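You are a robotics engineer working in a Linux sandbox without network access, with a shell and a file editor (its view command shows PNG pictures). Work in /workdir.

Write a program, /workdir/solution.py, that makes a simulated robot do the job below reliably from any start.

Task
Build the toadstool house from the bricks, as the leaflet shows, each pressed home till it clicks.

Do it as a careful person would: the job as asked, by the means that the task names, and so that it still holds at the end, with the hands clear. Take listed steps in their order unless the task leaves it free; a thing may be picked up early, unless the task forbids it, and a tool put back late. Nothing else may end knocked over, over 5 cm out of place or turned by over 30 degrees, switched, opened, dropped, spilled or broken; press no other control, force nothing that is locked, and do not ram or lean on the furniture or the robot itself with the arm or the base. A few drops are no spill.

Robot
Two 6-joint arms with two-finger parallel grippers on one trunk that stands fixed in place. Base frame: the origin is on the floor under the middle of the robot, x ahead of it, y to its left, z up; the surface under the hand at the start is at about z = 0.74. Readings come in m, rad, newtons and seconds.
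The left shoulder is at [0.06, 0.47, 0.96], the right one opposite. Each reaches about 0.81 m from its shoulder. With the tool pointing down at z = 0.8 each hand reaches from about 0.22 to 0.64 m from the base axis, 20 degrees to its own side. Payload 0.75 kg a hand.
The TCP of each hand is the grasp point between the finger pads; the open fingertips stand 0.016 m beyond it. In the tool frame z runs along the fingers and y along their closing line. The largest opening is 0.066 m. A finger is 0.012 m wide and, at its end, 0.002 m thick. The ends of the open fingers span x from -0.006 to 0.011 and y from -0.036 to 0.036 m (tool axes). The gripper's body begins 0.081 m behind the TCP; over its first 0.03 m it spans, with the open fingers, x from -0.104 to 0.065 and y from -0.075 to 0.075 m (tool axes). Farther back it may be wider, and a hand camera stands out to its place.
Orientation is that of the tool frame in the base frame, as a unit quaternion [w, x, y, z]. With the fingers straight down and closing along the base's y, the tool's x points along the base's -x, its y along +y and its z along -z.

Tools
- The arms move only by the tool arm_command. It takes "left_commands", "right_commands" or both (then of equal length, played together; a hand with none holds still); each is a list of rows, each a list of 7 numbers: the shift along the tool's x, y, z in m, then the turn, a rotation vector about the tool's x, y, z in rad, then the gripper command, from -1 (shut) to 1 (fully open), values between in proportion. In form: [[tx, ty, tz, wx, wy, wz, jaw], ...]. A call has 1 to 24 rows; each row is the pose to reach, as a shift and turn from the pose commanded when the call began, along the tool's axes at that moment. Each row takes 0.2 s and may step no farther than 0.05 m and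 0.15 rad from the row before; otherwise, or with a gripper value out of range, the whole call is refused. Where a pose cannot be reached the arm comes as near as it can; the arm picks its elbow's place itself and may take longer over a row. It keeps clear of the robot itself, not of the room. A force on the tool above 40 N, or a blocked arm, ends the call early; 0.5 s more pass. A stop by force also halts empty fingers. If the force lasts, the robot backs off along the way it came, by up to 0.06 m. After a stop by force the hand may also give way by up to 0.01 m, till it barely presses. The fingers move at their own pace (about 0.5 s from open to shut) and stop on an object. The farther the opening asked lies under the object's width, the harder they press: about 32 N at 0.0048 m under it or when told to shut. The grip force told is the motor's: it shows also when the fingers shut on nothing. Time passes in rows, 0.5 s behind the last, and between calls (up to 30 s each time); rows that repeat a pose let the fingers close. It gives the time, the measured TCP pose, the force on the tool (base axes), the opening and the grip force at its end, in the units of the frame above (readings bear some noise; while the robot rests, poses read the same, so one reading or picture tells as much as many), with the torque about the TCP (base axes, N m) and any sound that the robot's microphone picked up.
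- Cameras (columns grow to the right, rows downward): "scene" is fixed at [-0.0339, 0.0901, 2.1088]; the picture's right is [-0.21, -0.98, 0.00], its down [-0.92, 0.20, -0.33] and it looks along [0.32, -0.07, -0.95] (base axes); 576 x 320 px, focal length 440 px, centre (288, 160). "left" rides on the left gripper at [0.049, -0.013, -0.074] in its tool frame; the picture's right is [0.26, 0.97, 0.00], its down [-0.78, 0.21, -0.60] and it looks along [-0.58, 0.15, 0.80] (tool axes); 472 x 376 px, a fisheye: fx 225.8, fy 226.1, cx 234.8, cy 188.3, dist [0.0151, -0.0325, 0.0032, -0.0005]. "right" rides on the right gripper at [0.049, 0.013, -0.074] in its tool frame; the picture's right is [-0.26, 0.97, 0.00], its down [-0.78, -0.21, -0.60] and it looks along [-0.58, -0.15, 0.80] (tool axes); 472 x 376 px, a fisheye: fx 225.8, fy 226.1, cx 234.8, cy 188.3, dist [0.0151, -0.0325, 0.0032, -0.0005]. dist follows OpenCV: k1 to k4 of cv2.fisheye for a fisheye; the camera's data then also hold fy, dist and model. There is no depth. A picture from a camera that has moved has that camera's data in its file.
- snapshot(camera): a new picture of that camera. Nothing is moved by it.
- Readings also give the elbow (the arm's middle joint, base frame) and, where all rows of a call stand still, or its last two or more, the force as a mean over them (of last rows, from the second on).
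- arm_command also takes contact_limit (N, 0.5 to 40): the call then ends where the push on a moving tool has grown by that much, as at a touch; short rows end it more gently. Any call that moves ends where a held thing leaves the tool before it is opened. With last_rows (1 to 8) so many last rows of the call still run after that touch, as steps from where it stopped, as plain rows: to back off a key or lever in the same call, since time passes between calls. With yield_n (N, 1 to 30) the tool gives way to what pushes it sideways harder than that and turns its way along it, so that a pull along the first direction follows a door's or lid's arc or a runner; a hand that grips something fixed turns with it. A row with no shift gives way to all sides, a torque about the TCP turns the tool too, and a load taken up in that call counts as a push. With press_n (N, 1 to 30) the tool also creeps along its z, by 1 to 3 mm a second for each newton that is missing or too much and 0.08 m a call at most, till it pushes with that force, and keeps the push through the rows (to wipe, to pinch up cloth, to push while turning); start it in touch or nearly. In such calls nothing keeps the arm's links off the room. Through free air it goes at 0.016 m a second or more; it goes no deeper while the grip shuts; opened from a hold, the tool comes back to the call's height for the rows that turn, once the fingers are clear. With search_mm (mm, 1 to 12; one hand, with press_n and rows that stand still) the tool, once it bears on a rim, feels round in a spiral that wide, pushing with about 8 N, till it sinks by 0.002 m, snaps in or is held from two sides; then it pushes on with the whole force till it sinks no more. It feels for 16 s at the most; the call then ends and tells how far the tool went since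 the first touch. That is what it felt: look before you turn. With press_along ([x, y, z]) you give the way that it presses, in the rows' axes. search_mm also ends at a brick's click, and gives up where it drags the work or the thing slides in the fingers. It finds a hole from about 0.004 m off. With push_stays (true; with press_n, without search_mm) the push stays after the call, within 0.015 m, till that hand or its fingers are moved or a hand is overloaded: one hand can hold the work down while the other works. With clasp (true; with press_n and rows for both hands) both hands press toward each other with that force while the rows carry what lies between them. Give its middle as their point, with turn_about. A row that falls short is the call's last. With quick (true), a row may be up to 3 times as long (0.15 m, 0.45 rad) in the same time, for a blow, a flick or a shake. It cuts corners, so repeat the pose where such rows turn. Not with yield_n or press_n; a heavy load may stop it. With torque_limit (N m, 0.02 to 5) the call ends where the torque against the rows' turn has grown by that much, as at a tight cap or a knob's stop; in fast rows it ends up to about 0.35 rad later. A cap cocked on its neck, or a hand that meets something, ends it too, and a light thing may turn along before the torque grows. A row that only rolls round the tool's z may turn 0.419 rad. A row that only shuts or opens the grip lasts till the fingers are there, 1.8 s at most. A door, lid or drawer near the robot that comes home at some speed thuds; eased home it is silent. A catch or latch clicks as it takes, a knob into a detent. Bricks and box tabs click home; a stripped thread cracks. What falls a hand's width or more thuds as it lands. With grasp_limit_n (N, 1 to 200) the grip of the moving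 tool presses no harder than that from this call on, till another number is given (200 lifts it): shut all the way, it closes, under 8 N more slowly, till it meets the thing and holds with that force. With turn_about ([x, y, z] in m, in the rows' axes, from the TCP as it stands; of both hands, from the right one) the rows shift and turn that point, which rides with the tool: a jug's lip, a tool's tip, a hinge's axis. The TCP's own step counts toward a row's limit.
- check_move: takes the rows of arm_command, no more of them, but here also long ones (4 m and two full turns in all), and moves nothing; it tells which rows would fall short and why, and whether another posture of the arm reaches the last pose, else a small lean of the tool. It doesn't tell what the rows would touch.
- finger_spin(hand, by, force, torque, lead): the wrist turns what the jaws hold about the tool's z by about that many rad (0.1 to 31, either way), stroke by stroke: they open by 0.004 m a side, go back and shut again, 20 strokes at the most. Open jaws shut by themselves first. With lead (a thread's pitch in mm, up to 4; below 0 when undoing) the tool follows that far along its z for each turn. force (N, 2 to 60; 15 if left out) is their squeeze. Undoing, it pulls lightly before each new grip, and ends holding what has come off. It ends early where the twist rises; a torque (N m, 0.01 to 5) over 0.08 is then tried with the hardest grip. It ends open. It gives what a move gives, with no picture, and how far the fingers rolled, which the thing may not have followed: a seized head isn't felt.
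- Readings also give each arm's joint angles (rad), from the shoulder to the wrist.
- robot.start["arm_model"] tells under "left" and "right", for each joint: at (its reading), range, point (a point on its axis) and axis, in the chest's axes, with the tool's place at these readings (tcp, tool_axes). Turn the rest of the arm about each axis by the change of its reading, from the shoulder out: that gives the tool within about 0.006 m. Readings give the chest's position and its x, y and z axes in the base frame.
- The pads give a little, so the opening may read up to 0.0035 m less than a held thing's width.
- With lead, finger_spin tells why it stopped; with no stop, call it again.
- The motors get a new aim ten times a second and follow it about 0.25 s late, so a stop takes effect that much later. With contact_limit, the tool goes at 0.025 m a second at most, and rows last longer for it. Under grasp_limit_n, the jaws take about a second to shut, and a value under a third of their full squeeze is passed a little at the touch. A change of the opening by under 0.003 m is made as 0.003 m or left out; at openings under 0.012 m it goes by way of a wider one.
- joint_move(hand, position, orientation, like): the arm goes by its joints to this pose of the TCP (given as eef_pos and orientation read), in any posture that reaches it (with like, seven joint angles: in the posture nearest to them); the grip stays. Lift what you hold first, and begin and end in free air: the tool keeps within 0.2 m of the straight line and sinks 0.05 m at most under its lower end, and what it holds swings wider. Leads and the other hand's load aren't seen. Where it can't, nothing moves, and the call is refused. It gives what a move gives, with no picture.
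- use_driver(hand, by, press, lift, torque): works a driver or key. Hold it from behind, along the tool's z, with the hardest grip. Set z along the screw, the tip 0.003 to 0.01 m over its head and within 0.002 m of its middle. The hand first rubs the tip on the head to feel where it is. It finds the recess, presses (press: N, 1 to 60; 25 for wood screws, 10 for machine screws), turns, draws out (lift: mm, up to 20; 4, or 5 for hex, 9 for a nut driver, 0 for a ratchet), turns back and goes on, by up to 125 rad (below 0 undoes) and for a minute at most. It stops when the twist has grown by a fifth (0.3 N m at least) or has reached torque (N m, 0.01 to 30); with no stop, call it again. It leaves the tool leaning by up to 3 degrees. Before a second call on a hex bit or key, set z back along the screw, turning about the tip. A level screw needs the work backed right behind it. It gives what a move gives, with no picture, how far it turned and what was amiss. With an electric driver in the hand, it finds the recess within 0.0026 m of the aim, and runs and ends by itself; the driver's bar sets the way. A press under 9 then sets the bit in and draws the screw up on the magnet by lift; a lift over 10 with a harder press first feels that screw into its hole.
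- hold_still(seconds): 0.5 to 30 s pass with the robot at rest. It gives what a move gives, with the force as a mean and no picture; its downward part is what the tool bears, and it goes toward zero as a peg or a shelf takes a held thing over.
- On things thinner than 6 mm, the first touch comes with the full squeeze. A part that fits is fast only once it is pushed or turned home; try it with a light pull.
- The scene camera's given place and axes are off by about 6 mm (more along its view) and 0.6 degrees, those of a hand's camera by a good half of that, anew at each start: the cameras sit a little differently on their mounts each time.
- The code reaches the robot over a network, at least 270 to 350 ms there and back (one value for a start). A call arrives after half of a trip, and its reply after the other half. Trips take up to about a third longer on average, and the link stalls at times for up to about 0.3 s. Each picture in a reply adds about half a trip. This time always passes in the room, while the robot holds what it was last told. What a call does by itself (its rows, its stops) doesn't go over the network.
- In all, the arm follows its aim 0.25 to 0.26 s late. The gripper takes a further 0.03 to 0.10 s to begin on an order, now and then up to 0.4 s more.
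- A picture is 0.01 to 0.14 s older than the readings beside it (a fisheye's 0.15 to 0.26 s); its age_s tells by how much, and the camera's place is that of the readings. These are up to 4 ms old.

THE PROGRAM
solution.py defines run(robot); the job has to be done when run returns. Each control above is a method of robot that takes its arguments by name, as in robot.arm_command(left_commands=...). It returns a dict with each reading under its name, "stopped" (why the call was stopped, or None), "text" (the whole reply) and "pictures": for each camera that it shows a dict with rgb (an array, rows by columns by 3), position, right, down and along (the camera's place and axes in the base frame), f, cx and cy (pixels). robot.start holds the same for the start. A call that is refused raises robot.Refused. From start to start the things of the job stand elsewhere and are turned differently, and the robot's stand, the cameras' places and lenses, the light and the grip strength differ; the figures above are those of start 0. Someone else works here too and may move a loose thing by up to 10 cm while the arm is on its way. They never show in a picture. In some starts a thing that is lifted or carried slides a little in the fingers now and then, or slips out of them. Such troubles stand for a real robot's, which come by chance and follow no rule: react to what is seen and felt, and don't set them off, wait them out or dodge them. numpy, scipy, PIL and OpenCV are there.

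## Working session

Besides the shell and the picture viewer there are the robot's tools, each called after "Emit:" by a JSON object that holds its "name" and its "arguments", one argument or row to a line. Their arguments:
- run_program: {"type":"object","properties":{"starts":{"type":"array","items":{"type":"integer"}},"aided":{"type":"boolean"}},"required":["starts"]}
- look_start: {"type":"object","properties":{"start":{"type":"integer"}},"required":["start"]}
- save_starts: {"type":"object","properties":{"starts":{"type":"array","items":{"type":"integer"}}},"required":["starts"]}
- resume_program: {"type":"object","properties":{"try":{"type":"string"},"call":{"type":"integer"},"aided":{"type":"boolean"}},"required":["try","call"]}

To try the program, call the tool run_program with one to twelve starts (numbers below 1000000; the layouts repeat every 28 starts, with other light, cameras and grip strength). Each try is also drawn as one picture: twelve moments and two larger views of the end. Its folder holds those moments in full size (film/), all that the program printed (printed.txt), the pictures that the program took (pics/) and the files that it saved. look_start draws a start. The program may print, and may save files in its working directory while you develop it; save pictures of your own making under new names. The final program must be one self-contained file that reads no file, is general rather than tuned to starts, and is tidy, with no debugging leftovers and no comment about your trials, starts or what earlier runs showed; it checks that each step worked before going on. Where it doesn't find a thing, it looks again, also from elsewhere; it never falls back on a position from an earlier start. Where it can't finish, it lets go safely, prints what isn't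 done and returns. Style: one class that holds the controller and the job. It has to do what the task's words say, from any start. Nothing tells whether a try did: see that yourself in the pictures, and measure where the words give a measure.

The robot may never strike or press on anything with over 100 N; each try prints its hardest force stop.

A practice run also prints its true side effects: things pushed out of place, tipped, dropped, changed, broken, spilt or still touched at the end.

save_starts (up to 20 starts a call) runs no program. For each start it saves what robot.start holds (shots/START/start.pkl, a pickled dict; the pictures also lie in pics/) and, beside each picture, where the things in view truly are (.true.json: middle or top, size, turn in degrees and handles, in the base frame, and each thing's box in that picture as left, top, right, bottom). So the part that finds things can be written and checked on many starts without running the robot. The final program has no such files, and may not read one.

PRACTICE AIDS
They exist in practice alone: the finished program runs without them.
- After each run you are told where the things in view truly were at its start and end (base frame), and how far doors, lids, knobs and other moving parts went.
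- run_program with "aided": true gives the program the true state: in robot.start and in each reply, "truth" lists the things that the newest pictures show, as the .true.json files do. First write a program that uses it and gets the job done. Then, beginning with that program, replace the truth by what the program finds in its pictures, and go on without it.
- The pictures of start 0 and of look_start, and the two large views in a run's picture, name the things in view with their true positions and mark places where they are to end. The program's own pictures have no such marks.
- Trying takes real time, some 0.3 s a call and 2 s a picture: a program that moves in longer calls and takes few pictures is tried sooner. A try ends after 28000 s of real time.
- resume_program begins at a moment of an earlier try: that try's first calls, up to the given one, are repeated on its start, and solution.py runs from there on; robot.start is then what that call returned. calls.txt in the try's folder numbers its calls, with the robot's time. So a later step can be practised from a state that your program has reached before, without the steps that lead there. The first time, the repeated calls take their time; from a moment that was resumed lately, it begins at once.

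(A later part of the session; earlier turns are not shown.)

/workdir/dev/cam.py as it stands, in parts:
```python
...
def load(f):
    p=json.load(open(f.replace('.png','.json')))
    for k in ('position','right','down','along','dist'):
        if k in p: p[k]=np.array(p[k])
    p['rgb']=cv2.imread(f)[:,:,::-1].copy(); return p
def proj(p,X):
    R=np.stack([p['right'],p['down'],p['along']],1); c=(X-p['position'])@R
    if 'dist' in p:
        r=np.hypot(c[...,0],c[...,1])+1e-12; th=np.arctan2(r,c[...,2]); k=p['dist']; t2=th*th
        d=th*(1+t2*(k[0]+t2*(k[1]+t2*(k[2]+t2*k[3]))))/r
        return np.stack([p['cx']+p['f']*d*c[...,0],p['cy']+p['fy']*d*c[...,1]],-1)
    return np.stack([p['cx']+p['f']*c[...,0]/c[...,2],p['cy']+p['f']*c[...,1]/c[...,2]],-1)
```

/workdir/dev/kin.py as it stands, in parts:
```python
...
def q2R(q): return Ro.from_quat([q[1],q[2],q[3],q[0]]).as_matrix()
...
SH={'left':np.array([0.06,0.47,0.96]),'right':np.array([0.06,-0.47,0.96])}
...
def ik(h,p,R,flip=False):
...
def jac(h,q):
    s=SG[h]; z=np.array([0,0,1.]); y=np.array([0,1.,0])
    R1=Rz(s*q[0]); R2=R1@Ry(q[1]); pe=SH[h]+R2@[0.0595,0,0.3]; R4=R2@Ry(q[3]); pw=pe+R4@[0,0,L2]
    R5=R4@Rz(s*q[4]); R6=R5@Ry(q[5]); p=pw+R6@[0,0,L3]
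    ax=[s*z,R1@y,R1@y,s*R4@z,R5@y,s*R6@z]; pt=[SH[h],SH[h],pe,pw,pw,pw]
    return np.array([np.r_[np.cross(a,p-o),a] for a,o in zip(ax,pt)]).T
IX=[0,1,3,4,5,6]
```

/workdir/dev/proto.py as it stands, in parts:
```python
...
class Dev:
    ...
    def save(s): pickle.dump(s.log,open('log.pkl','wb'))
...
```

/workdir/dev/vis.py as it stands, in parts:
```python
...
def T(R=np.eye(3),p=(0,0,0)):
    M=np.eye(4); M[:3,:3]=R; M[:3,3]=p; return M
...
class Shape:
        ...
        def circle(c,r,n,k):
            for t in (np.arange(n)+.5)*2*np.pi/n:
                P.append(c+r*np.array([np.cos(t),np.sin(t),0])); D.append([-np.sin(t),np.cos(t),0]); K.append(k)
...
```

```bash
cd /workdir; cat dev/proto.py; cat dev/cam.py; cat dev/mont.py; tail -80 solution.py
```

```text
import pickle, time
np.set_printoptions(precision=1,suppress=True,linewidth=200)
DOWN=np.diag([-1.,1,-1])
def rv(R): return Ro.from_matrix(R).as_rotvec()
class Dev:
    def __init__(s,robot):
        s.r=robot; s.st=robot.start; s.log=[]; s.jaw={'left':1.,'right':1.}; s.t0=time.time()
        s.qc={h:s.q(h) for h in SH}; s.lo={h:np.array([-3,-16,-6,-6,-8,-3])*1e-3 for h in SH}; s.W=np.array([5.5,27,17,7,9,9])*1e-3
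        s.mount={}; s.dR={h:np.eye(3) for h in SH}; s.dp={h:np.zeros(3) for h in SH}; s.n=0
    def calib(s,h,p):
        v=View(p); Tt=s.raw(h); t=fit_mount(v,Tt)[0]; s.mount[h]=T(p=-t)@inv(Tt)@v.pose; print('mount',t*1e3)
    def raw(s,h): return T(q2R(s.st[h+'_orientation']),s.st[h+'_eef_pos'])
    def tool(s,h): M=s.raw(h); return T(s.dR[h]@M[:3,:3],M[:3,3]+s.dp[h])
    def q(s,h): M=s.raw(h); return ik(h,M[:3,3],M[:3,:3])[IX]
    def F(s,h,q): p,R=fk(h,np.insert(q,2,0)); return T(R,p)
    def call(s,name,**k):
        r=getattr(s.r,name)(**k); s.n+=1
        if 'time_s' in r: s.st=r
        s.log.append((name,k,{a:b for a,b in r.items() if a!='pictures'}))
        return r
    def extra(s,r):
        return [l for l in r['text'].split('\n') if not l.startswith(('left','right','chest')) or 'hand' in l]
    def move(s,h,M,jaw=None,v=0.03,w=0.12,hold=0,quiet=False,**k):
        if jaw is not None: s.jaw[h]=jaw
        q=s.q(h); qt=ik(h,M[:3,3]-s.dp[h],s.dR[h].T@M[:3,:3])[IX]; d=qt-q
        off=np.where(d>0.0007,s.lo[h]+s.W,np.where(d<-0.0007,s.lo[h],np.clip(s.qc[h]-q,s.lo[h]+.2*s.W,s.lo[h]+.8*s.W)))
        D=inv(s.F(h,s.qc[h]))@s.F(h,qt+off); t=D[:3,3]; r_=rv(D[:3,:3])
        n=int(max(1,np.ceil(np.linalg.norm(t)/v),np.ceil(np.linalg.norm(r_)/w))); assert n+hold<=24
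        rows=[list(map(float,np.r_[t*(i+1)/n,r_*(i+1)/n,s.jaw[h]])) for i in range(n)]; rows+=[rows[-1]]*hold
        r=s.call('arm_command',**{h+'_commands':rows},**k); s.qc[h]=qt+off
        q1=s.q(h); o=s.qc[h]-q1
        if not k and not r['stopped']:
            s.lo[h]=np.where(q1-q>0.002,o-s.W,np.where(q1-q<-0.002,o,np.clip(s.lo[h],o-s.W,o)))
        else: s.qc[h]=q1+s.lo[h]+s.W/2
        A=s.tool(h)
        if not quiet: print(s.n,'move err',(A[:3,3]-M[:3,3])*1e3,np.degrees(rv(A[:3,:3]@M[:3,:3].T)),'F',s.st[h+'_wrist_force'],r['stopped'])
        return r
    def raw_rows(s,h,rows,**k):
        a=s.tool(h); r=s.call('arm_command',**{h+'_commands':[list(map(float,x)) for x in rows]},**k); b=s.tool(h); s.jaw[h]=rows[-1][6]
        print(s.n,k,'moved',(b[:3,3]-a[:3,3])*1e3,np.degrees(rv(b[:3,:3]@a[:3,:3].T)),'F',s.st[h+'_wrist_force'],'w',s.st[h+'_gripper_width'],s.st[h+'_finger_force'],s.extra(r))
        return r
    def grip(s,h,j,**k): return s.raw_rows(h,[[0]*6+[j]],**k)
    def snap(s,h,tag=''):
        r=s.call('snapshot',camera=h); p=r['pictures'][h]
        s.log.append(('pic',tag,h,p,{a:b for a,b in s.st.items() if a!='pictures'},r.get('truth')))
        s.truth=r.get('truth'); v=View(p)
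        if h in s.mount: v.pose=s.tool(h)@s.mount[h]
        return v
    def level(s,h,M):
        # make M flat on the table by changing the correction
        z=M[:3,2]; a=np.cross(z,[0,0,1]); R=Ro.from_rotvec(a).as_matrix(); c=s.tool(h)[:3,3]
        G=T(R,c-R@c); M=G@M; dz=0.74-M[2,3]; s.dR[h]=R@s.dR[h]; s.dp[h]=s.dp[h]+[0,0,dz]; M[2,3]=0.74; return M
    def save(s): pickle.dump(s.log,open('log.pkl','wb'))
def locate(v,parts,M,span=12,others=(),yaws=(-6,-3,0,3,6),name=None,**k):
    M,sc=shift_search(v,parts,M,span,np.radians(yaws),others) if span else (M,0)
    M,q,C=refine(v,parts,M,others,rads=(5,4,3,3,2),**k); d={}; M,q,C=refine(v,parts,M,others,dbg=d,**k)
    if name: draw(v,[d],name+'.png',2)
    return M,q
def show(M): return str(M[:3,3]*1e3)+' '+str(np.degrees(rv(M[:3,:3])))
import numpy as np, json, cv2
def load(f):
    p=json.load(open(f.replace('.png','.json')))
    for k in ('position','right','down','along','dist'):
        if k in p: p[k]=np.array(p[k])
    p['rgb']=cv2.imread(f)[:,:,::-1].copy(); return p
def proj(p,X):
    R=np.stack([p['right'],p['down'],p['along']],1); c=(X-p['position'])@R
    if 'dist' in p:
        r=np.hypot(c[...,0],c[...,1])+1e-12; th=np.arctan2(r,c[...,2]); k=p['dist']; t2=th*th
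        d=th*(1+t2*(k[0]+t2*(k[1]+t2*(k[2]+t2*k[3]))))/r
        return np.stack([p['cx']+p['f']*d*c[...,0],p['cy']+p['fy']*d*c[...,1]],-1)
    return np.stack([p['cx']+p['f']*c[...,0]/c[...,2],p['cy']+p['f']*c[...,1]/c[...,2]],-1)
import sys,glob
from PIL import Image, ImageDraw
out=sys.argv[1]; cols=int(sys.argv[2]); sc=float(sys.argv[3]); fs=sys.argv[4:]
ims=[Image.open(f).convert('RGB') for f in fs]
w,h=int(ims[0].size[0]*sc),int(ims[0].size[1]*sc)
W=Image.new('RGB',(w*cols,h*((len(fs)+cols-1)//cols)))
for i,(f,im) in enumerate(zip(fs,ims)):
    im=im.resize((w,h),Image.LANCZOS); ImageDraw.Draw(im).text((2,2),f.split('/')[-1][:-4],fill=(255,255,0))
    W.paste(im,((i%cols)*w,(i//cols)*h))
W.save(out)
    def raw(s,h): return T(q2R(s.st[h+'_orientation']),s.st[h+'_eef_pos'])
    def tool(s,h): M=s.raw(h); return T(s.dR[h]@M[:3,:3],M[:3,3]+s.dp[h])
    def q(s,h): M=s.raw(h); return ik(h,M[:3,3],M[:3,:3])[IX]
    def F(s,h,q): p,R=fk(h,np.insert(q,2,0)); return T(R,p)
    def call(s,name,**k):
        r=getattr(s.r,name)(**k); s.n+=1
        if 'time_s' in r: s.st=r
        s.log.append((name,k,{a:b for a,b in r.items() if a!='pictures'}))
        return r
    def extra(s,r):
        return [l for l in r['text'].split('\n') if not l.startswith(('left','right','chest')) or 'hand' in l]
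    def move(s,h,M,jaw=None,v=0.03,w=0.12,hold=0,quiet=False,**k):
        if jaw is not None: s.jaw[h]=jaw
        q=s.q(h); qt=ik(h,M[:3,3]-s.dp[h],s.dR[h].T@M[:3,:3])[IX]; d=qt-q
        off=np.where(d>0.0007,s.lo[h]+s.W,np.where(d<-0.0007,s.lo[h],np.clip(s.qc[h]-q,s.lo[h]+.2*s.W,s.lo[h]+.8*s.W)))
        D=inv(s.F(h,s.qc[h]))@s.F(h,qt+off); t=D[:3,3]; r_=rv(D[:3,:3])
        n=int(max(1,np.ceil(np.linalg.norm(t)/v),np.ceil(np.linalg.norm(r_)/w))); assert n+hold<=24
        rows=[list(map(float,np.r_[t*(i+1)/n,r_*(i+1)/n,s.jaw[h]])) for i in range(n)]; rows+=[rows[-1]]*hold
        r=s.call('arm_command',**{h+'_commands':rows},**k); s.qc[h]=qt+off
        q1=s.q(h); o=s.qc[h]-q1
        if not k and not r['stopped']:
            s.lo[h]=np.where(q1-q>0.002,o-s.W,np.where(q1-q<-0.002,o,np.clip(s.lo[h],o-s.W,o)))
        else: s.qc[h]=q1+s.lo[h]+s.W/2
        A=s.tool(h)
        if not quiet: print(s.n,'move err',(A[:3,3]-M[:3,3])*1e3,np.degrees(rv(A[:3,:3]@M[:3,:3].T)),'F',s.st[h+'_wrist_force'],r['stopped'])
        return r
    def raw_rows(s,h,rows,**k):
        a=s.tool(h); r=s.call('arm_command',**{h+'_commands':[list(map(float,x)) for x in rows]},**k); b=s.tool(h); s.jaw[h]=rows[-1][6]
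        print(s.n,k,'moved',(b[:3,3]-a[:3,3])*1e3,np.degrees(rv(b[:3,:3]@a[:3,:3].T)),'F',s.st[h+'_wrist_force'],'w',s.st[h+'_gripper_width'],s.st[h+'_finger_force'],s.extra(r))
        return r
    def grip(s,h,j,**k): return s.raw_rows(h,[[0]*6+[j]],**k)
    def snap(s,h,tag=''):
        r=s.call('snapshot',camera=h); p=r['pictures'][h]
        s.log.append(('pic',tag,h,p,{a:b for a,b in s.st.items() if a!='pictures'},r.get('truth')))
        s.truth=r.get('truth'); v=View(p)
        if h in s.mount: v.pose=s.tool(h)@s.mount[h]
        return v
    def level(s,h,M):
        # make M flat on the table by changing the correction
        z=M[:3,2]; a=np.cross(z,[0,0,1]); R=Ro.from_rotvec(a).as_matrix(); c=s.tool(h)[:3,3]
        G=T(R,c-R@c); M=G@M; dz=0.74-M[2,3]; s.dR[h]=R@s.dR[h]; s.dp[h]=s.dp[h]+[0,0,dz]; M[2,3]=0.74; return M
    def save(s): pickle.dump(s.log,open('log.pkl','wb'))
def locate(v,parts,M,span=12,others=(),yaws=(-6,-3,0,3,6),name=None,**k):
    M,sc=shift_search(v,parts,M,span,np.radians(yaws),others) if span else (M,0)
    M,q,C=refine(v,parts,M,others,rads=(5,4,3,3,2),**k); d={}; M,q,C=refine(v,parts,M,others,dbg=d,**k)
    if name: draw(v,[d],name+'.png',2)
    return M,q
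def show(M): return str(M[:3,3]*1e3)+' '+str(np.degrees(rv(M[:3,:3])))
def run(robot):
    d=Dev(robot); h='right'; I=np.eye(4)
    try:
        d.calib(h,robot.start['pictures'][h])
        d.move('left',T(DOWN,[0.3,0.45,1.0]))
        d.move(h,T(DOWN,[0.33,-0.119,0.83])); v=d.snap(h)
        house=[(SHAPES['base'],I)]
        Mp=T(Rz(np.radians(-150)),[0.321,-0.119,0.74]); M,q=locate(v,house,Mp,14,name='plate0'); print(show(M),q)
        E=Mp@inv(M); A=d.tool(h); B=E@A; d.dR[h]=E[:3,:3]; d.dp[h]=B[:3,3]-A[:3,3]; print(np.degrees(rv(d.dR[h])),d.dp[h]*1e3)
        Mb=T(Rz(np.radians(39)),[0.457,-0.309,0.74]); br=[(SHAPES['brick'],I)]
        G=T(DOWN,[0.003,0,0.022])
        d.move(h,T(p=[0,0,0.04])@Mb@G); v=d.snap(h); Mb,q=locate(v,br,Mb,14,name='brick0'); print(show(Mb),q)
        Mb=d.level(h,Mb)
        d.move(h,T(p=[0,0,0.025])@Mb@G); d.move(h,Mb@G,v=0.01); d.move(h,Mb@G,v=0.01); v=d.snap(h); Mb,q=locate(v,br,Mb,0,name='brick1'); print(show(Mb),q)
        H0=inv(d.tool(h))@Mb; print('before',show(inv(H0)@T(DOWN)))
        d.grip(h,-1)
        d.move(h,T(p=[0,0,0.05])@Mb@G); v=d.snap(h); M,q=locate(v,br,d.tool(h)@H0,6,yaws=(0,),name='held0'); H=inv(d.tool(h))@M; print('held',show(inv(H)@T(DOWN)),q)
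        for hgt in (0.03,0.010,0.008,0.008):
            tg=Mp@T(Rz(np.pi),[-0.032,0.016,PH])
            d.move(h,T(p=[0,0,hgt])@tg@inv(H)); v=d.snap(h); M,q=locate(v,br,d.tool(h)@H,0,name='held%d'%d.n); H=inv(d.tool(h))@M
            Mp,q2=locate(v,house,Mp,6,[(br[0][0],M)],(0,),name='house%d'%d.n); Mp=d.level(h,Mp)
            print('held',show(inv(H)@T(DOWN)),q,'rel',show(inv(Mp@T(Rz(np.pi),[-0.032,0.016,PH]))@d.tool(h)@H),q2)
        print('calls',d.n)
        al=d.tool(h)[:3,:3].T@[0,0,-1]
        for f in (8,15,25):
            d.raw_rows(h,[[0]*6+[-1]]*10,press_n=f,press_along=al.tolist())
            v=d.snap(h); M,q=locate(v,br,d.tool(h)@H,0,name='held%d'%d.n); H=inv(d.tool(h))@M
            Mp,q2=locate(v,house,Mp,6,[(br[0][0],M)],(0,),name='house%d'%d.n); Mp=d.level(h,Mp)
            print('held',show(inv(H)@T(DOWN)),q,'rel',show(inv(Mp@T(Rz(np.pi),[-0.032,0.016,PH]))@d.tool(h)@H),q2)
        d.qc[h]=d.q(h); d.grip(h,0.4); d.move(h,T(p=[0,0,0.05])@d.tool(h)); d.snap(h)
    finally:
        d.save(); print(time.time()-d.t0)
```

View /workdir/start0/pics/000_scene.png

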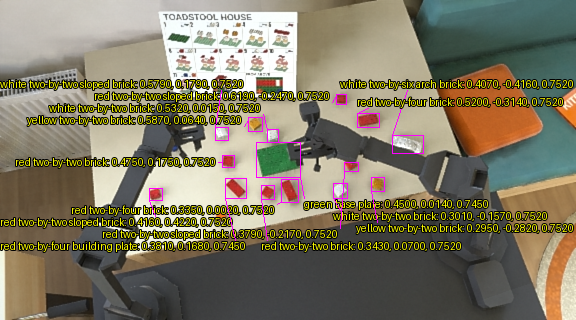

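```bash
cd /workdir; cat runs/008_start16/printed.txt; cat runs/008_start16/calls.txt | tail -30; ls runs/008_start16 runs/008_start16/pics; python3 - <<'E'
import pickle
L=pickle.load(open('runs/008_start16/log.pkl','rb'))
for e in L[-12:]:
    if e[0]=='arm_command': print(e[1].keys(), e[2]['text']); print('--')
E
```

```text
mount [-1.   5.9 -1.9]
1 move err [-1.7  0.3 -1.4] [-0.3  0.   0. ] F [7.5, -1.0, 2.1] None
2 move err [ 1.8  1.9 13.2] [ 1.3 -0.9  0.2] F [1.4, 2.5, 2.1] None
[ 314.5 -117.2  738.3] [   6.1   -2.8 -147.5] 0.6936848293144968
[ 0.9  5.  -2.4] [15.5 -4.2 -0.2]
4 move err [-1.5  1.3 -2.5] [ 0.5  0.2 -0.4] F [2.8, 1.8, 2.4] None
[ 456.4 -318.4  742.2] [-3.8  9.4 39.9] 0.3810246447498456
6 move err [ -3.1  -1.7 -10.3] [-0.6  1.   0.4] F [-7.9, -4.9, 1.3] None
7 move err [0.3 1.  0. ] [-0.1  0.1  0.2] F [2.1, 0.6, 2.7] None
8 move err [-0.   1.4 -0.8] [ 0.2  0.1 -0.3] F [5.5, 2.5, -1.6] None
[ 461.9 -311.7  740.5] [ 1.8  2.4 42.5] 0.1569922772598383
before [ 4.8  0.4 20.8] [-2.2 -1.6 -2.9]
10 {} moved [-1.  -0.9 -0.5] [0. 0. 0.] F [1.8, 1.1, -0.5] w 0.0306 28.0 ['time_s: 15.6']
11 move err [-2.4 -2.6 -4.5] [-0.5  0.2  0.3] F [-2.6, -0.7, -4.6] None
held [ 8.4 -0.2 20.4] [-2.9 -1.  -0.6] 0.19691034222696815
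13 move err [3.4 0.3 7.6] [-0.2 -0.8 -0.1] F [-6.4, -8.5, 0.6] None
held [ 6.6  0.5 22.6] [-3.3 -1.2 -1.2] 0.2996046110269273 rel [ 7.1 -3.9 38.2] [-1.6  9.   0.3] 0.26032582873844146
15 move err [-0.9 -0.9 -3.5] [-0.4  0.5 -0.3] F [6.4, 7.6, -3.7] None
held [ 4.4  0.6 25.1] [-0.5 -3.7 -0.4] 0.27088429648123163 rel [ 0.3 -5.1  1.9] [-1.9  3.2 -1.6] 0.22598021104272636
17 move err [-0.1 -0.9 -2.1] [-0.2 -0.1  0.3] F [6.4, 8.8, -4.4] None
held [ 6.   0.1 23.6] [0.4 0.8 1.8] 0.33872203549188307 rel [ 0.7 -2.1  6.3] [-0.  -4.4 -2. ] 0.21272685070739733
19 move err [0.2 2.4 5.1] [ 0.9 -0.6 -0.2] F [-5.2, -6.7, 0.7] None
held [ 6.8  0.1 22.3] [-0.5 -2.3  2. ] 0.3368760025798447 rel [-0.5  4.3 16.6] [ 0.7  2.4 -0.1] 0.2207764167868197
calls 20
21 {'press_n': 8, 'press_along': [-0.001096753188539137, -0.005310269713268406, 0.9999852989759472]} moved [  3.1   1.6 -12. ] [ 0.3  0.1 -0.1] F [-6.0, -5.6, 9.9] w 0.0306 27.6 ['time_s: 29.1']
held [ 7.4 -0.1 21.6] [-4.1 -2.4 -0.3] 0.31564319709042316 rel [-0.8  5.6  5.8] [1.8 2.3 2. ] 0.2550966957653808
23 {'press_n': 15, 'press_along': [-0.001096753188539137, -0.005310269713268406, 0.9999852989759472]} moved [1.5 2.1 0. ] [ 0.6 -0.4  0.1] F [-5.8, -7.1, 17.1] w 0.0306 27.8 ['time_s: 32.7']
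held [ 8.1 -0.2 20.5] [-4.7 -0.5 -0.5] 0.3269282846843487 rel [-0.6  6.1  6.4] [ 1.9 -0.4  2.3] 0.23509894643654872
25 {'press_n': 25, 'press_along': [-0.001096753188539137, -0.005310269713268406, 0.9999852989759472]} moved [ 3.3  3.5 -1.2] [ 0.9 -0.7  0. ] F [-10.2, -10.3, 28.5] w 0.0304 27.8 ['time_s: 36.2']
held [ 7.7  0.  20.9] [-2.7  0.2  2.4] 0.2551312101170007 rel [8.5 5.2 4.3] [ 0.6 -2.1 -0.8] 0.7918822584345229
27 {} moved [ 0.8 -2.  -3.7] [-0.3  0.4  0. ] F [1.6, 2.2, 0.2] w 0.0422 0.1 ['time_s: 37.9', 'stops so far: 1, the hardest at 56 N', 'stopped in row 1 (right hand): the force on the tool passed its limit at 56 N (the readings are from after the stop); the commanded pose is now the measured one']
28 move err [ -1.7  -2.8 -10.9] [-1.1  0.7  0.1] F [-0.2, -1.2, -4.8] None
46.27780890464783
1 2.8 s arm_command
2 5.0 s arm_command
3 5.4 s snapshot
4 8.5 s arm_command
5 8.9 s snapshot
6 10.6 s arm_command
7 11.9 s arm_command
8 13.2 s arm_command
9 13.6 s snapshot
10 15.6 s arm_command
11 17.1 s arm_command
12 17.4 s snapshot
13 20.2 s arm_command
14 20.6 s snapshot
15 22.2 s arm_command
16 22.5 s snapshot
17 23.9 s arm_command
18 24.3 s snapshot
19 25.6 s arm_command
20 26.0 s snapshot
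21 29.1 s arm_command
22 29.5 s snapshot
23 32.7 s arm_command
24 33.0 s snapshot
25 36.2 s arm_command
26 36.5 s snapshot
27 37.9 s arm_command
28 39.2 s arm_command
29 39.6 s snapshot
runs/008_start16:
brick0.png
brick1.png
calls.txt
film
film.png
held0.png
held14.png
held16.png
held18.png
held20.png
held22.png
held24.png
held26.png
house14.png
house16.png
house18.png
house20.png
house22.png
house24.png
house26.png
log.pkl
pics
plate0.png
printed.txt
solution.py

runs/008_start16/pics:
000_left.json
000_left.png
000_right.json
000_right.png
000_scene.json
000_scene.png
004_right.json
004_right.png
006_right.json
006_right.png
011_right.json
011_right.png
015_right.json
015_right.png
017_right.json
017_right.png
020_right.json
020_right.png
022_right.json
022_right.png
024_right.json
024_right.png
027_right.json
027_right.png
029_right.json
029_right.png
032_right.json
032_right.png
035_right.json
035_right.png
dict_keys(['right_commands', 'press_n', 'press_along']) time_s: 32.7
left_eef_pos: [0.2966, 0.4517, 0.9977]
left_orientation: [0.002, -0.002, 1.0, -0.004]
left_wrist_force: [3.0, 1.1, -0.8]
left_mean force: [2.45, -0.36, -0.33]
left_moment: [0.02, 0.0, 0.04]
left_gripper_width: 0.066
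left_finger_force: 0.1
left_joint angles: [0.07, -0.382, 0.0, 2.164, 0.009, 1.356, 0.072]
left_elbow: [0.003, 0.4741, 1.2609]
right_eef_pos: [0.3412, -0.1011, 0.7744]
right_orientation: [0.049, -0.298, 0.953, -0.026]
right_wrist_force: [-5.8, -7.1, 17.1]
right_mean force: [-5.84, -7.06, 16.49]
right_moment: [0.06, 0.23, 0.0]
right_gripper_width: 0.0306
right_finger_force: 27.8
right_joint angles: [0.963, 0.634, 0.0, 1.639, -0.138, 0.829, 0.447]
right_elbow: [0.1889, -0.2851, 1.1669]
right joints allow a turn about the tool's z of: [2.618, -3.491]
chest position: [-0.0001, 0.0001, 0.9599]
chest axes: [[1.0, 0.0, 0.0002], [0.0, 1.0, 0.0], [-0.0002, 0.0, 1.0]]
--
dict_keys(['right_commands', 'press_n', 'press_along']) time_s: 36.2
left_eef_pos: [0.2967, 0.4516, 0.9981]
left_orientation: [0.003, -0.002, 1.0, -0.004]
left_wrist_force: [2.8, 0.2, -0.4]
left_mean force: [2.13, -0.25, -0.19]
left_moment: [0.0, 0.0, 0.03]
left_gripper_width: 0.066
left_finger_force: 0.1
left_joint angles: [0.07, -0.384, 0.0, 2.164, 0.009, 1.356, 0.072]
left_elbow: [0.003, 0.4741, 1.2609]
right_eef_pos: [0.3445, -0.0976, 0.7732]
right_orientation: [0.057, -0.298, 0.953, -0.02]
right_wrist_force: [-10.2, -10.3, 28.5]
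right_mean force: [-8.82, -10.22, 25.27]
right_moment: [-0.27, 0.23, -0.11]
right_gripper_width: 0.0304
right_finger_force: 27.8
right_joint angles: [0.962, 0.639, 0.0, 1.637, -0.141, 0.808, 0.45]
right_elbow: [0.1901, -0.2841, 1.1661]
right joints allow a turn about the tool's z of: [2.618, -3.491]
chest position: [-0.0003, 0.0001, 0.9599]
chest axes: [[1.0, 0.0, 0.0004], [0.0, 1.0, 0.0], [-0.0004, 0.0, 1.0]]
--
dict_keys(['right_commands']) time_s: 37.9
left_eef_pos: [0.2967, 0.4516, 0.9982]
left_orientation: [0.003, -0.002, 1.0, -0.004]
left_wrist_force: [-1.2, 0.1, -1.7]
left_mean force: [2.04, -0.87, 0.38]
left_moment: [0.03, -0.15, -0.01]
left_gripper_width: 0.066
left_finger_force: 0.0
left_joint angles: [0.07, -0.384, 0.0, 2.164, 0.009, 1.356, 0.072]
left_elbow: [0.0031, 0.474, 1.26]
right_eef_pos: [0.3453, -0.0996, 0.7695]
right_orientation: [0.053, -0.298, 0.953, -0.022]
right_wrist_force: [1.6, 2.2, 0.2]
right_mean force: [-8.47, -10.64, 27.11]
right_moment: [-0.14, 0.13, -0.06]
right_gripper_width: 0.0422
right_finger_force: 0.1
right_joint angles: [0.956, 0.646, 0.0, 1.635, -0.136, 0.806, 0.442]
right_elbow: [0.1919, -0.2831, 1.164]
right joints allow a turn about the tool's z of: [2.618, -3.491]
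chest position: [0.0001, 0.0001, 0.9599]
chest axes: [[1.0, 0.0, 0.0], [0.0, 1.0, 0.0], [0.0, 0.0, 1.0]]
stops so far: 1, the hardest at 56 N
stopped in row 1 (right hand): the force on the tool passed its limit at 56 N (the readings are from after the stop); the commanded pose is now the measured one
--
dict_keys(['right_commands']) time_s: 39.2
left_eef_pos: [0.2967, 0.4516, 0.9982]
left_orientation: [0.003, -0.002, 1.0, -0.004]
left_wrist_force: [-1.2, 0.3, -0.9]
left_moment: [0.05, -0.14, 0.02]
left_gripper_width: 0.066
left_finger_force: 0.0
left_joint angles: [0.07, -0.384, 0.0, 2.164, 0.009, 1.356, 0.072]
left_elbow: [0.0031, 0.474, 1.26]
right_eef_pos: [0.3436, -0.1024, 0.8086]
right_orientation: [0.045, -0.299, 0.953, -0.03]
right_wrist_force: [-0.2, -1.2, -4.8]
right_moment: [0.17, -0.12, 0.06]
right_gripper_width: 0.0461
right_finger_force: 0.0
right_joint angles: [0.958, 0.571, 0.0, 1.616, -0.127, 0.925, 0.426]
right_elbow: [0.182, -0.2969, 1.1801]
right joints allow a turn about the tool's z of: [2.618, -3.491]
chest position: [0.0001, 0.0001, 0.9599]
chest axes: [[1.0, 0.0, 0.0], [0.0, 1.0, 0.0], [0.0, 0.0, 1.0]]
stops so far: 1, the hardest at 56 N
--
```

```bash
cd /workdir; P=runs/008_start16/pics; python3 dev/mont.py pics/m.png 3 1.0 $P/004_right.png $P/006_right.png $P/011_right.png $P/015_right.png $P/017_right.png $P/022_right.png $P/027_right.png $P/032_right.png $P/035_right.png
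```

```text
(no output)
```

View /workdir/pics/m.png

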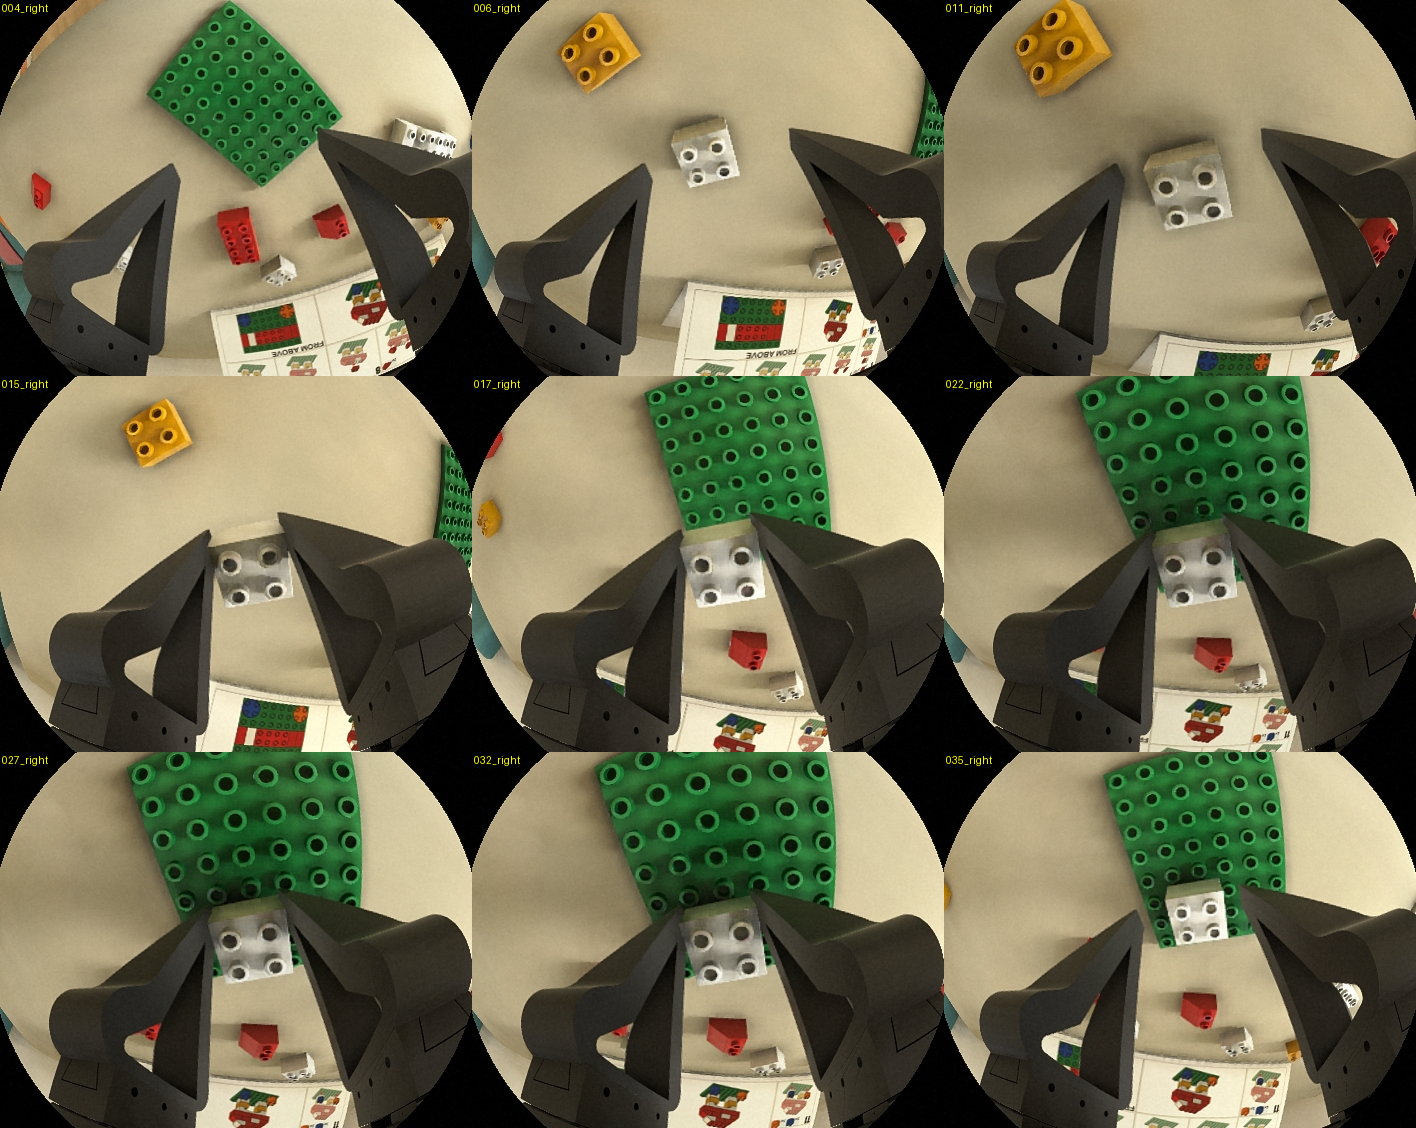

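```bash
cd /workdir; python3 - <<'E'
import pickle
L=pickle.load(open('runs/008_start16/log.pkl','rb'))
P=[e for e in L if e[0]=='pic']
for e in P[-3:]:
    for t in e[5][:8]: print(t)
    print()
import json
for t in json.load(open('shots/16/pics/000_scene.true.json')): print(t)
E
```

```text
{'name': 'green base plate', 'centre': [0.324, -0.114, 0.745], 'size': [0.128, 0.096, 0.011], 'yaw': -150.0, 'tilt': 0, 'foot_top_z': [0.74, 0.751]}
{'name': 'white two-by-two brick', 'centre': [0.517, 0.005, 0.752], 'size': [0.032, 0.032, 0.023], 'yaw': 138.0, 'tilt': 0, 'foot_top_z': [0.74, 0.763]}
{'name': 'white two-by-two brick', 'centre': [0.353, -0.11, 0.764], 'size': [0.032, 0.032, 0.023], 'yaw': 120.0, 'tilt': 10, 'foot_top_z': [0.749, 0.778]}
{'name': 'yellow two-by-two brick', 'centre': [0.419, -0.387, 0.752], 'size': [0.032, 0.032, 0.023], 'yaw': -39.0, 'tilt': 0, 'foot_top_z': [0.74, 0.763]}
{'name': 'yellow two-by-two brick', 'centre': [0.526, 0.114, 0.752], 'size': [0.032, 0.032, 0.023], 'yaw': 133.0, 'tilt': 0, 'foot_top_z': [0.74, 0.763]}
{'name': 'white two-by-six arch brick', 'centre': [0.398, 0.056, 0.752], 'size': [0.096, 0.032, 0.023], 'yaw': 71.0, 'tilt': 0, 'foot_top_z': [0.74, 0.763]}
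{'name': 'red two-by-four brick', 'centre': [0.43, 0.397, 0.752], 'size': [0.064, 0.032, 0.023], 'yaw': -115.0, 'tilt': 0, 'foot_top_z': [0.74, 0.763]}
{'name': 'red two-by-four brick', 'centre': [0.452, -0.164, 0.752], 'size': [0.064, 0.032, 0.023], 'yaw': -4.0, 'tilt': 0, 'foot_top_z': [0.74, 0.763]}

{'name': 'green base plate', 'centre': [0.328, -0.11, 0.745], 'size': [0.128, 0.096, 0.011], 'yaw': -150.0, 'tilt': 0, 'foot_top_z': [0.74, 0.751]}
{'name': 'white two-by-two brick', 'centre': [0.517, 0.005, 0.752], 'size': [0.032, 0.032, 0.023], 'yaw': 138.0, 'tilt': 0, 'foot_top_z': [0.74, 0.763]}
{'name': 'white two-by-two brick', 'centre': [0.356, -0.107, 0.764], 'size': [0.032, 0.032, 0.023], 'yaw': 121.0, 'tilt': 14, 'foot_top_z': [0.748, 0.779]}
{'name': 'yellow two-by-two brick', 'centre': [0.419, -0.387, 0.752], 'size': [0.032, 0.032, 0.023], 'yaw': -39.0, 'tilt': 0, 'foot_top_z': [0.74, 0.763]}
{'name': 'yellow two-by-two brick', 'centre': [0.526, 0.114, 0.752], 'size': [0.032, 0.032, 0.023], 'yaw': 133.0, 'tilt': 0, 'foot_top_z': [0.74, 0.763]}
{'name': 'white two-by-six arch brick', 'centre': [0.398, 0.056, 0.752], 'size': [0.096, 0.032, 0.023], 'yaw': 71.0, 'tilt': 0, 'foot_top_z': [0.74, 0.763]}
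{'name': 'red two-by-four brick', 'centre': [0.43, 0.397, 0.752], 'size': [0.064, 0.032, 0.023], 'yaw': -115.0, 'tilt': 0, 'foot_top_z': [0.74, 0.763]}
{'name': 'red two-by-four brick', 'centre': [0.452, -0.164, 0.752], 'size': [0.064, 0.032, 0.023], 'yaw': -4.0, 'tilt': 0, 'foot_top_z': [0.74, 0.763]}

{'name': 'green base plate', 'centre': [0.327, -0.11, 0.745], 'size': [0.128, 0.096, 0.011], 'yaw': -150.0, 'tilt': 0, 'foot_top_z': [0.74, 0.751]}
{'name': 'white two-by-two brick', 'centre': [0.517, 0.005, 0.752], 'size': [0.032, 0.032, 0.023], 'yaw': 138.0, 'tilt': 0, 'foot_top_z': [0.74, 0.763]}
{'name': 'white two-by-two brick', 'centre': [0.359, -0.106, 0.762], 'size': [0.032, 0.032, 0.023], 'yaw': 119.0, 'tilt': 1, 'foot_top_z': [0.75, 0.774]}
{'name': 'yellow two-by-two brick', 'centre': [0.419, -0.387, 0.752], 'size': [0.032, 0.032, 0.023], 'yaw': -39.0, 'tilt': 0, 'foot_top_z': [0.74, 0.763]}
{'name': 'yellow two-by-two brick', 'centre': [0.526, 0.114, 0.752], 'size': [0.032, 0.032, 0.023], 'yaw': 133.0, 'tilt': 0, 'foot_top_z': [0.74, 0.763]}
{'name': 'white two-by-six arch brick', 'centre': [0.398, 0.056, 0.752], 'size': [0.096, 0.032, 0.023], 'yaw': 71.0, 'tilt': 0, 'foot_top_z': [0.74, 0.763]}
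{'name': 'red two-by-four brick', 'centre': [0.43, 0.397, 0.752], 'size': [0.064, 0.032, 0.023], 'yaw': -115.0, 'tilt': 0, 'foot_top_z': [0.74, 0.763]}
{'name': 'red two-by-four brick', 'centre': [0.452, -0.164, 0.752], 'size': [0.064, 0.032, 0.023], 'yaw': -4.0, 'tilt': 0, 'foot_top_z': [0.74, 0.763]}

time_s
things
```

```bash
cd /workdir; cat > dev/kp.py <<'E'
import pickle,sys; sys.path.insert(0,'dev')
from kin import *
np.set_printoptions(precision=2,suppress=True,linewidth=200)
def TT(R,p): M=np.eye(4); M[:3,:3]=R; M[:3,3]=p; return M
for run,st in (('006_start14',14),('007_start16',16),('008_start16',16)):
    L=pickle.load(open(f'runs/{run}/log.pkl','rb')); S=pickle.load(open(f'shots/{st}/start.pkl','rb'))
    C={h:TT(q2R(S[h+'_orientation']),S[h+'_eef_pos']) for h in SH}; D={h:[] for h in SH}
    for e in L:
        if e[0]=='joint_move':
            h=e[1]['hand']; C[h]=TT(q2R(e[1]['orientation']),e[1]['position']); hs=[h]
        elif e[0]=='arm_command':
            if 'press_n' in e[1]: break
            hs=[h for h in SH if h+'_commands' in e[1]]
            for h in hs:
                r=e[1][h+'_commands'][-1]; C[h]=C[h]@TT(Ro.from_rotvec(r[3:6]).as_matrix(),r[:3])
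        else: continue
        r=e[2]
        for h in hs:
            qc=ik(h,C[h][:3,3],C[h][:3,:3]); q=ik(h,np.array(r[h+'_eef_pos']),q2R(r[h+'_orientation']))
            if qc is None or q is None: continue
            tau=-jac(h,q).T@np.r_[r[h+'_wrist_force'],r[h+'_moment']]
            D[h].append(np.r_[(qc-q)[IX]*1e3,tau])
    for h in SH:
        A=np.array(D[h])
        if len(A)<6: continue
        A=A[np.abs(A[:,:6]).max(1)<60]
        print(run,h,len(A))
        for j in range(6):
            k=np.polyfit(A[:,j],A[:,6+j],1); print('  j',j,'kp %.0f'%(k[0]*1e3),'off %.2f'%k[1],'res %.2f'%np.std(A[:,6+j]-np.polyval(k,A[:,j])),'range',A[:,j].min().round(1),A[:,j].max().round(1))
E
python3 dev/kp.py
```

```text
006_start14 left 15
  j 0 kp 73 off -0.12 res 0.25 range -4.8 3.6
  j 1 kp -22 off -0.75 res 1.12 range -30.2 8.6
  j 2 kp 201 off -2.59 res 1.56 range -8.6 17.7
  j 3 kp 10 off -0.13 res 0.12 range -2.8 15.1
  j 4 kp -15 off -1.28 res 1.57 range -16.5 -1.9
  j 5 kp 2 off -0.01 res 0.02 range -6.2 7.3
007_start16 right 164
  j 0 kp 51 off 0.06 res 0.22 range -6.0 6.2
  j 1 kp 6 off -0.09 res 0.87 range -23.5 16.2
  j 2 kp 245 off -0.85 res 0.89 range -13.0 18.5
  j 3 kp -2 off -0.02 res 0.09 range -14.2 5.6
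  j 4 kp -96 off -0.26 res 0.83 range -15.2 9.8
  j 5 kp 1 off -0.01 res 0.03 range -10.3 16.9
008_start16 right 11
  j 0 kp 52 off 0.06 res 0.16 range -6.0 3.2
  j 1 kp 11 off -0.06 res 1.06 range -25.5 16.2
  j 2 kp 202 off -0.22 res 0.92 range -15.5 14.8
  j 3 kp -5 off -0.04 res 0.12 range -18.8 5.0
  j 4 kp -106 off -0.02 res 0.87 range -15.3 13.2
  j 5 kp 1 off -0.00 res 0.02 range -7.6 16.5
```

```bash
cd /workdir; python3 - <<'E'
import json,collections,glob
C=collections.defaultdict(list)
for s in range(28):
    seen={}
    for c in ('scene','left','right'):
        for t in json.load(open(f'shots/{s}/pics/000_{c}.true.json'))['things']:
            seen[(t['name'],tuple(t.get('centre',t.get('top',[0]))))]=t
    n=collections.Counter(k[0] for k in seen)
    for k,v in n.items(): C[k].append(v)
for k,v in C.items(): print(k,len(v),max(v))
E
python3 - <<'E'
from PIL import Image
W=Image.new('RGB',(576*3,320*3))
for i,s in enumerate((1,3,5,8,12,16,19,22,26)):
    import pickle
    p=pickle.load(open(f'/workdir/shots/{s}/start.pkl','rb'))['pictures']['scene']['rgb']
    W.paste(Image.fromarray(p),((i%3)*576,(i//3)*320))
W.save('/workdir/pics/m.png')
E
```

```text
green base plate 28 1
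white two-by-two brick 28 3
yellow two-by-two brick 28 2
white two-by-six arch brick 28 1
red two-by-four brick 28 2
red two-by-two brick 28 2
red two-by-two sloped brick 28 3
white two-by-two sloped brick 28 1
red two-by-four building plate 28 1
orange round brick 1 1
```

View /workdir/pics/m.png

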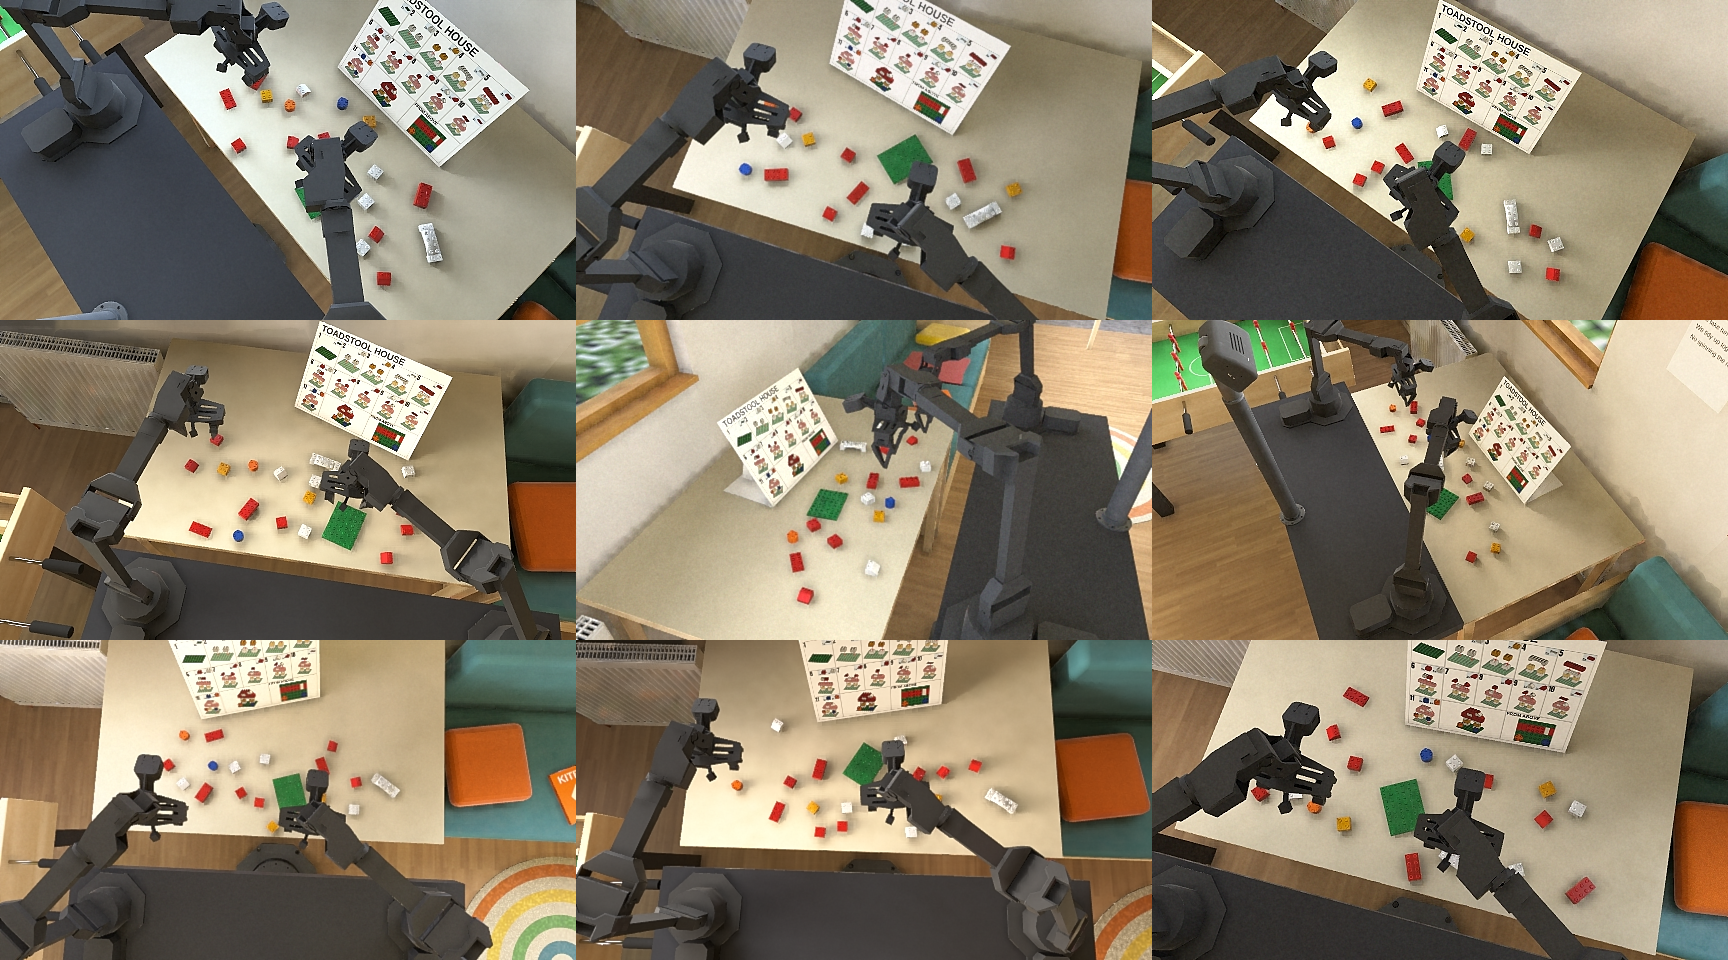

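```bash
cd /workdir; cat > dev/col.py <<'E'
import pickle,sys,json; sys.path.insert(0,'dev')
import numpy as np, cv2
from cam import proj
S=400
out={}
for cam in ('scene','left','right'):
    H=np.zeros((S,S,3),np.float32); N=np.zeros((S,S))
    for s in range(28):
        p=pickle.load(open(f'shots/{s}/start.pkl','rb'))['pictures'][cam]
        p={k:(np.array(v) if isinstance(v,list) else v) for k,v in p.items()}
        g=np.mgrid[0.30:0.60:0.002,-0.45:0.5:0.002].reshape(2,-1).T; X=np.c_[g,np.full(len(g),0.755)]
        uv=proj(p,X); h,w=p['rgb'].shape[:2]; m=(uv[:,0]>0)&(uv[:,0]<w-1)&(uv[:,1]>0)&(uv[:,1]<h-1)
        im=cv2.GaussianBlur(p['rgb'].astype(np.float32),(0,0),0.7)
        c=im[uv[m,1].round().astype(int),uv[m,0].round().astype(int)]
        t=np.median(c[c.min(1)>90],0)
        if cam!='right': print(s,cam,t.round(),end=' | ' if cam=='scene' else '\n') if s<0 else None
        c2=c[c.max(1)>60]; l=np.log(c2/t+0.06); a=l[:,0]-l[:,1]; b=l[:,2]-l[:,1]
        i=np.clip((a*70+S/2).astype(int),0,S-1); j=np.clip((-b*70+S/2).astype(int),0,S-1)
        np.add.at(H,(j,i),c2); np.add.at(N,(j,i),1)
    im=H/np.maximum(N,1)[...,None]*np.clip(np.log1p(N)/3,0,1)[...,None]
    im=im.astype(np.uint8)[:,:,::-1].copy()
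    for r in (35,70,140): cv2.circle(im,(S//2,S//2),r,(90,90,90))
    out[cam]=im
cv2.imwrite('pics/m.png',np.hstack(list(out.values())))
E
python3 dev/col.py
```

```text
(no output)
```

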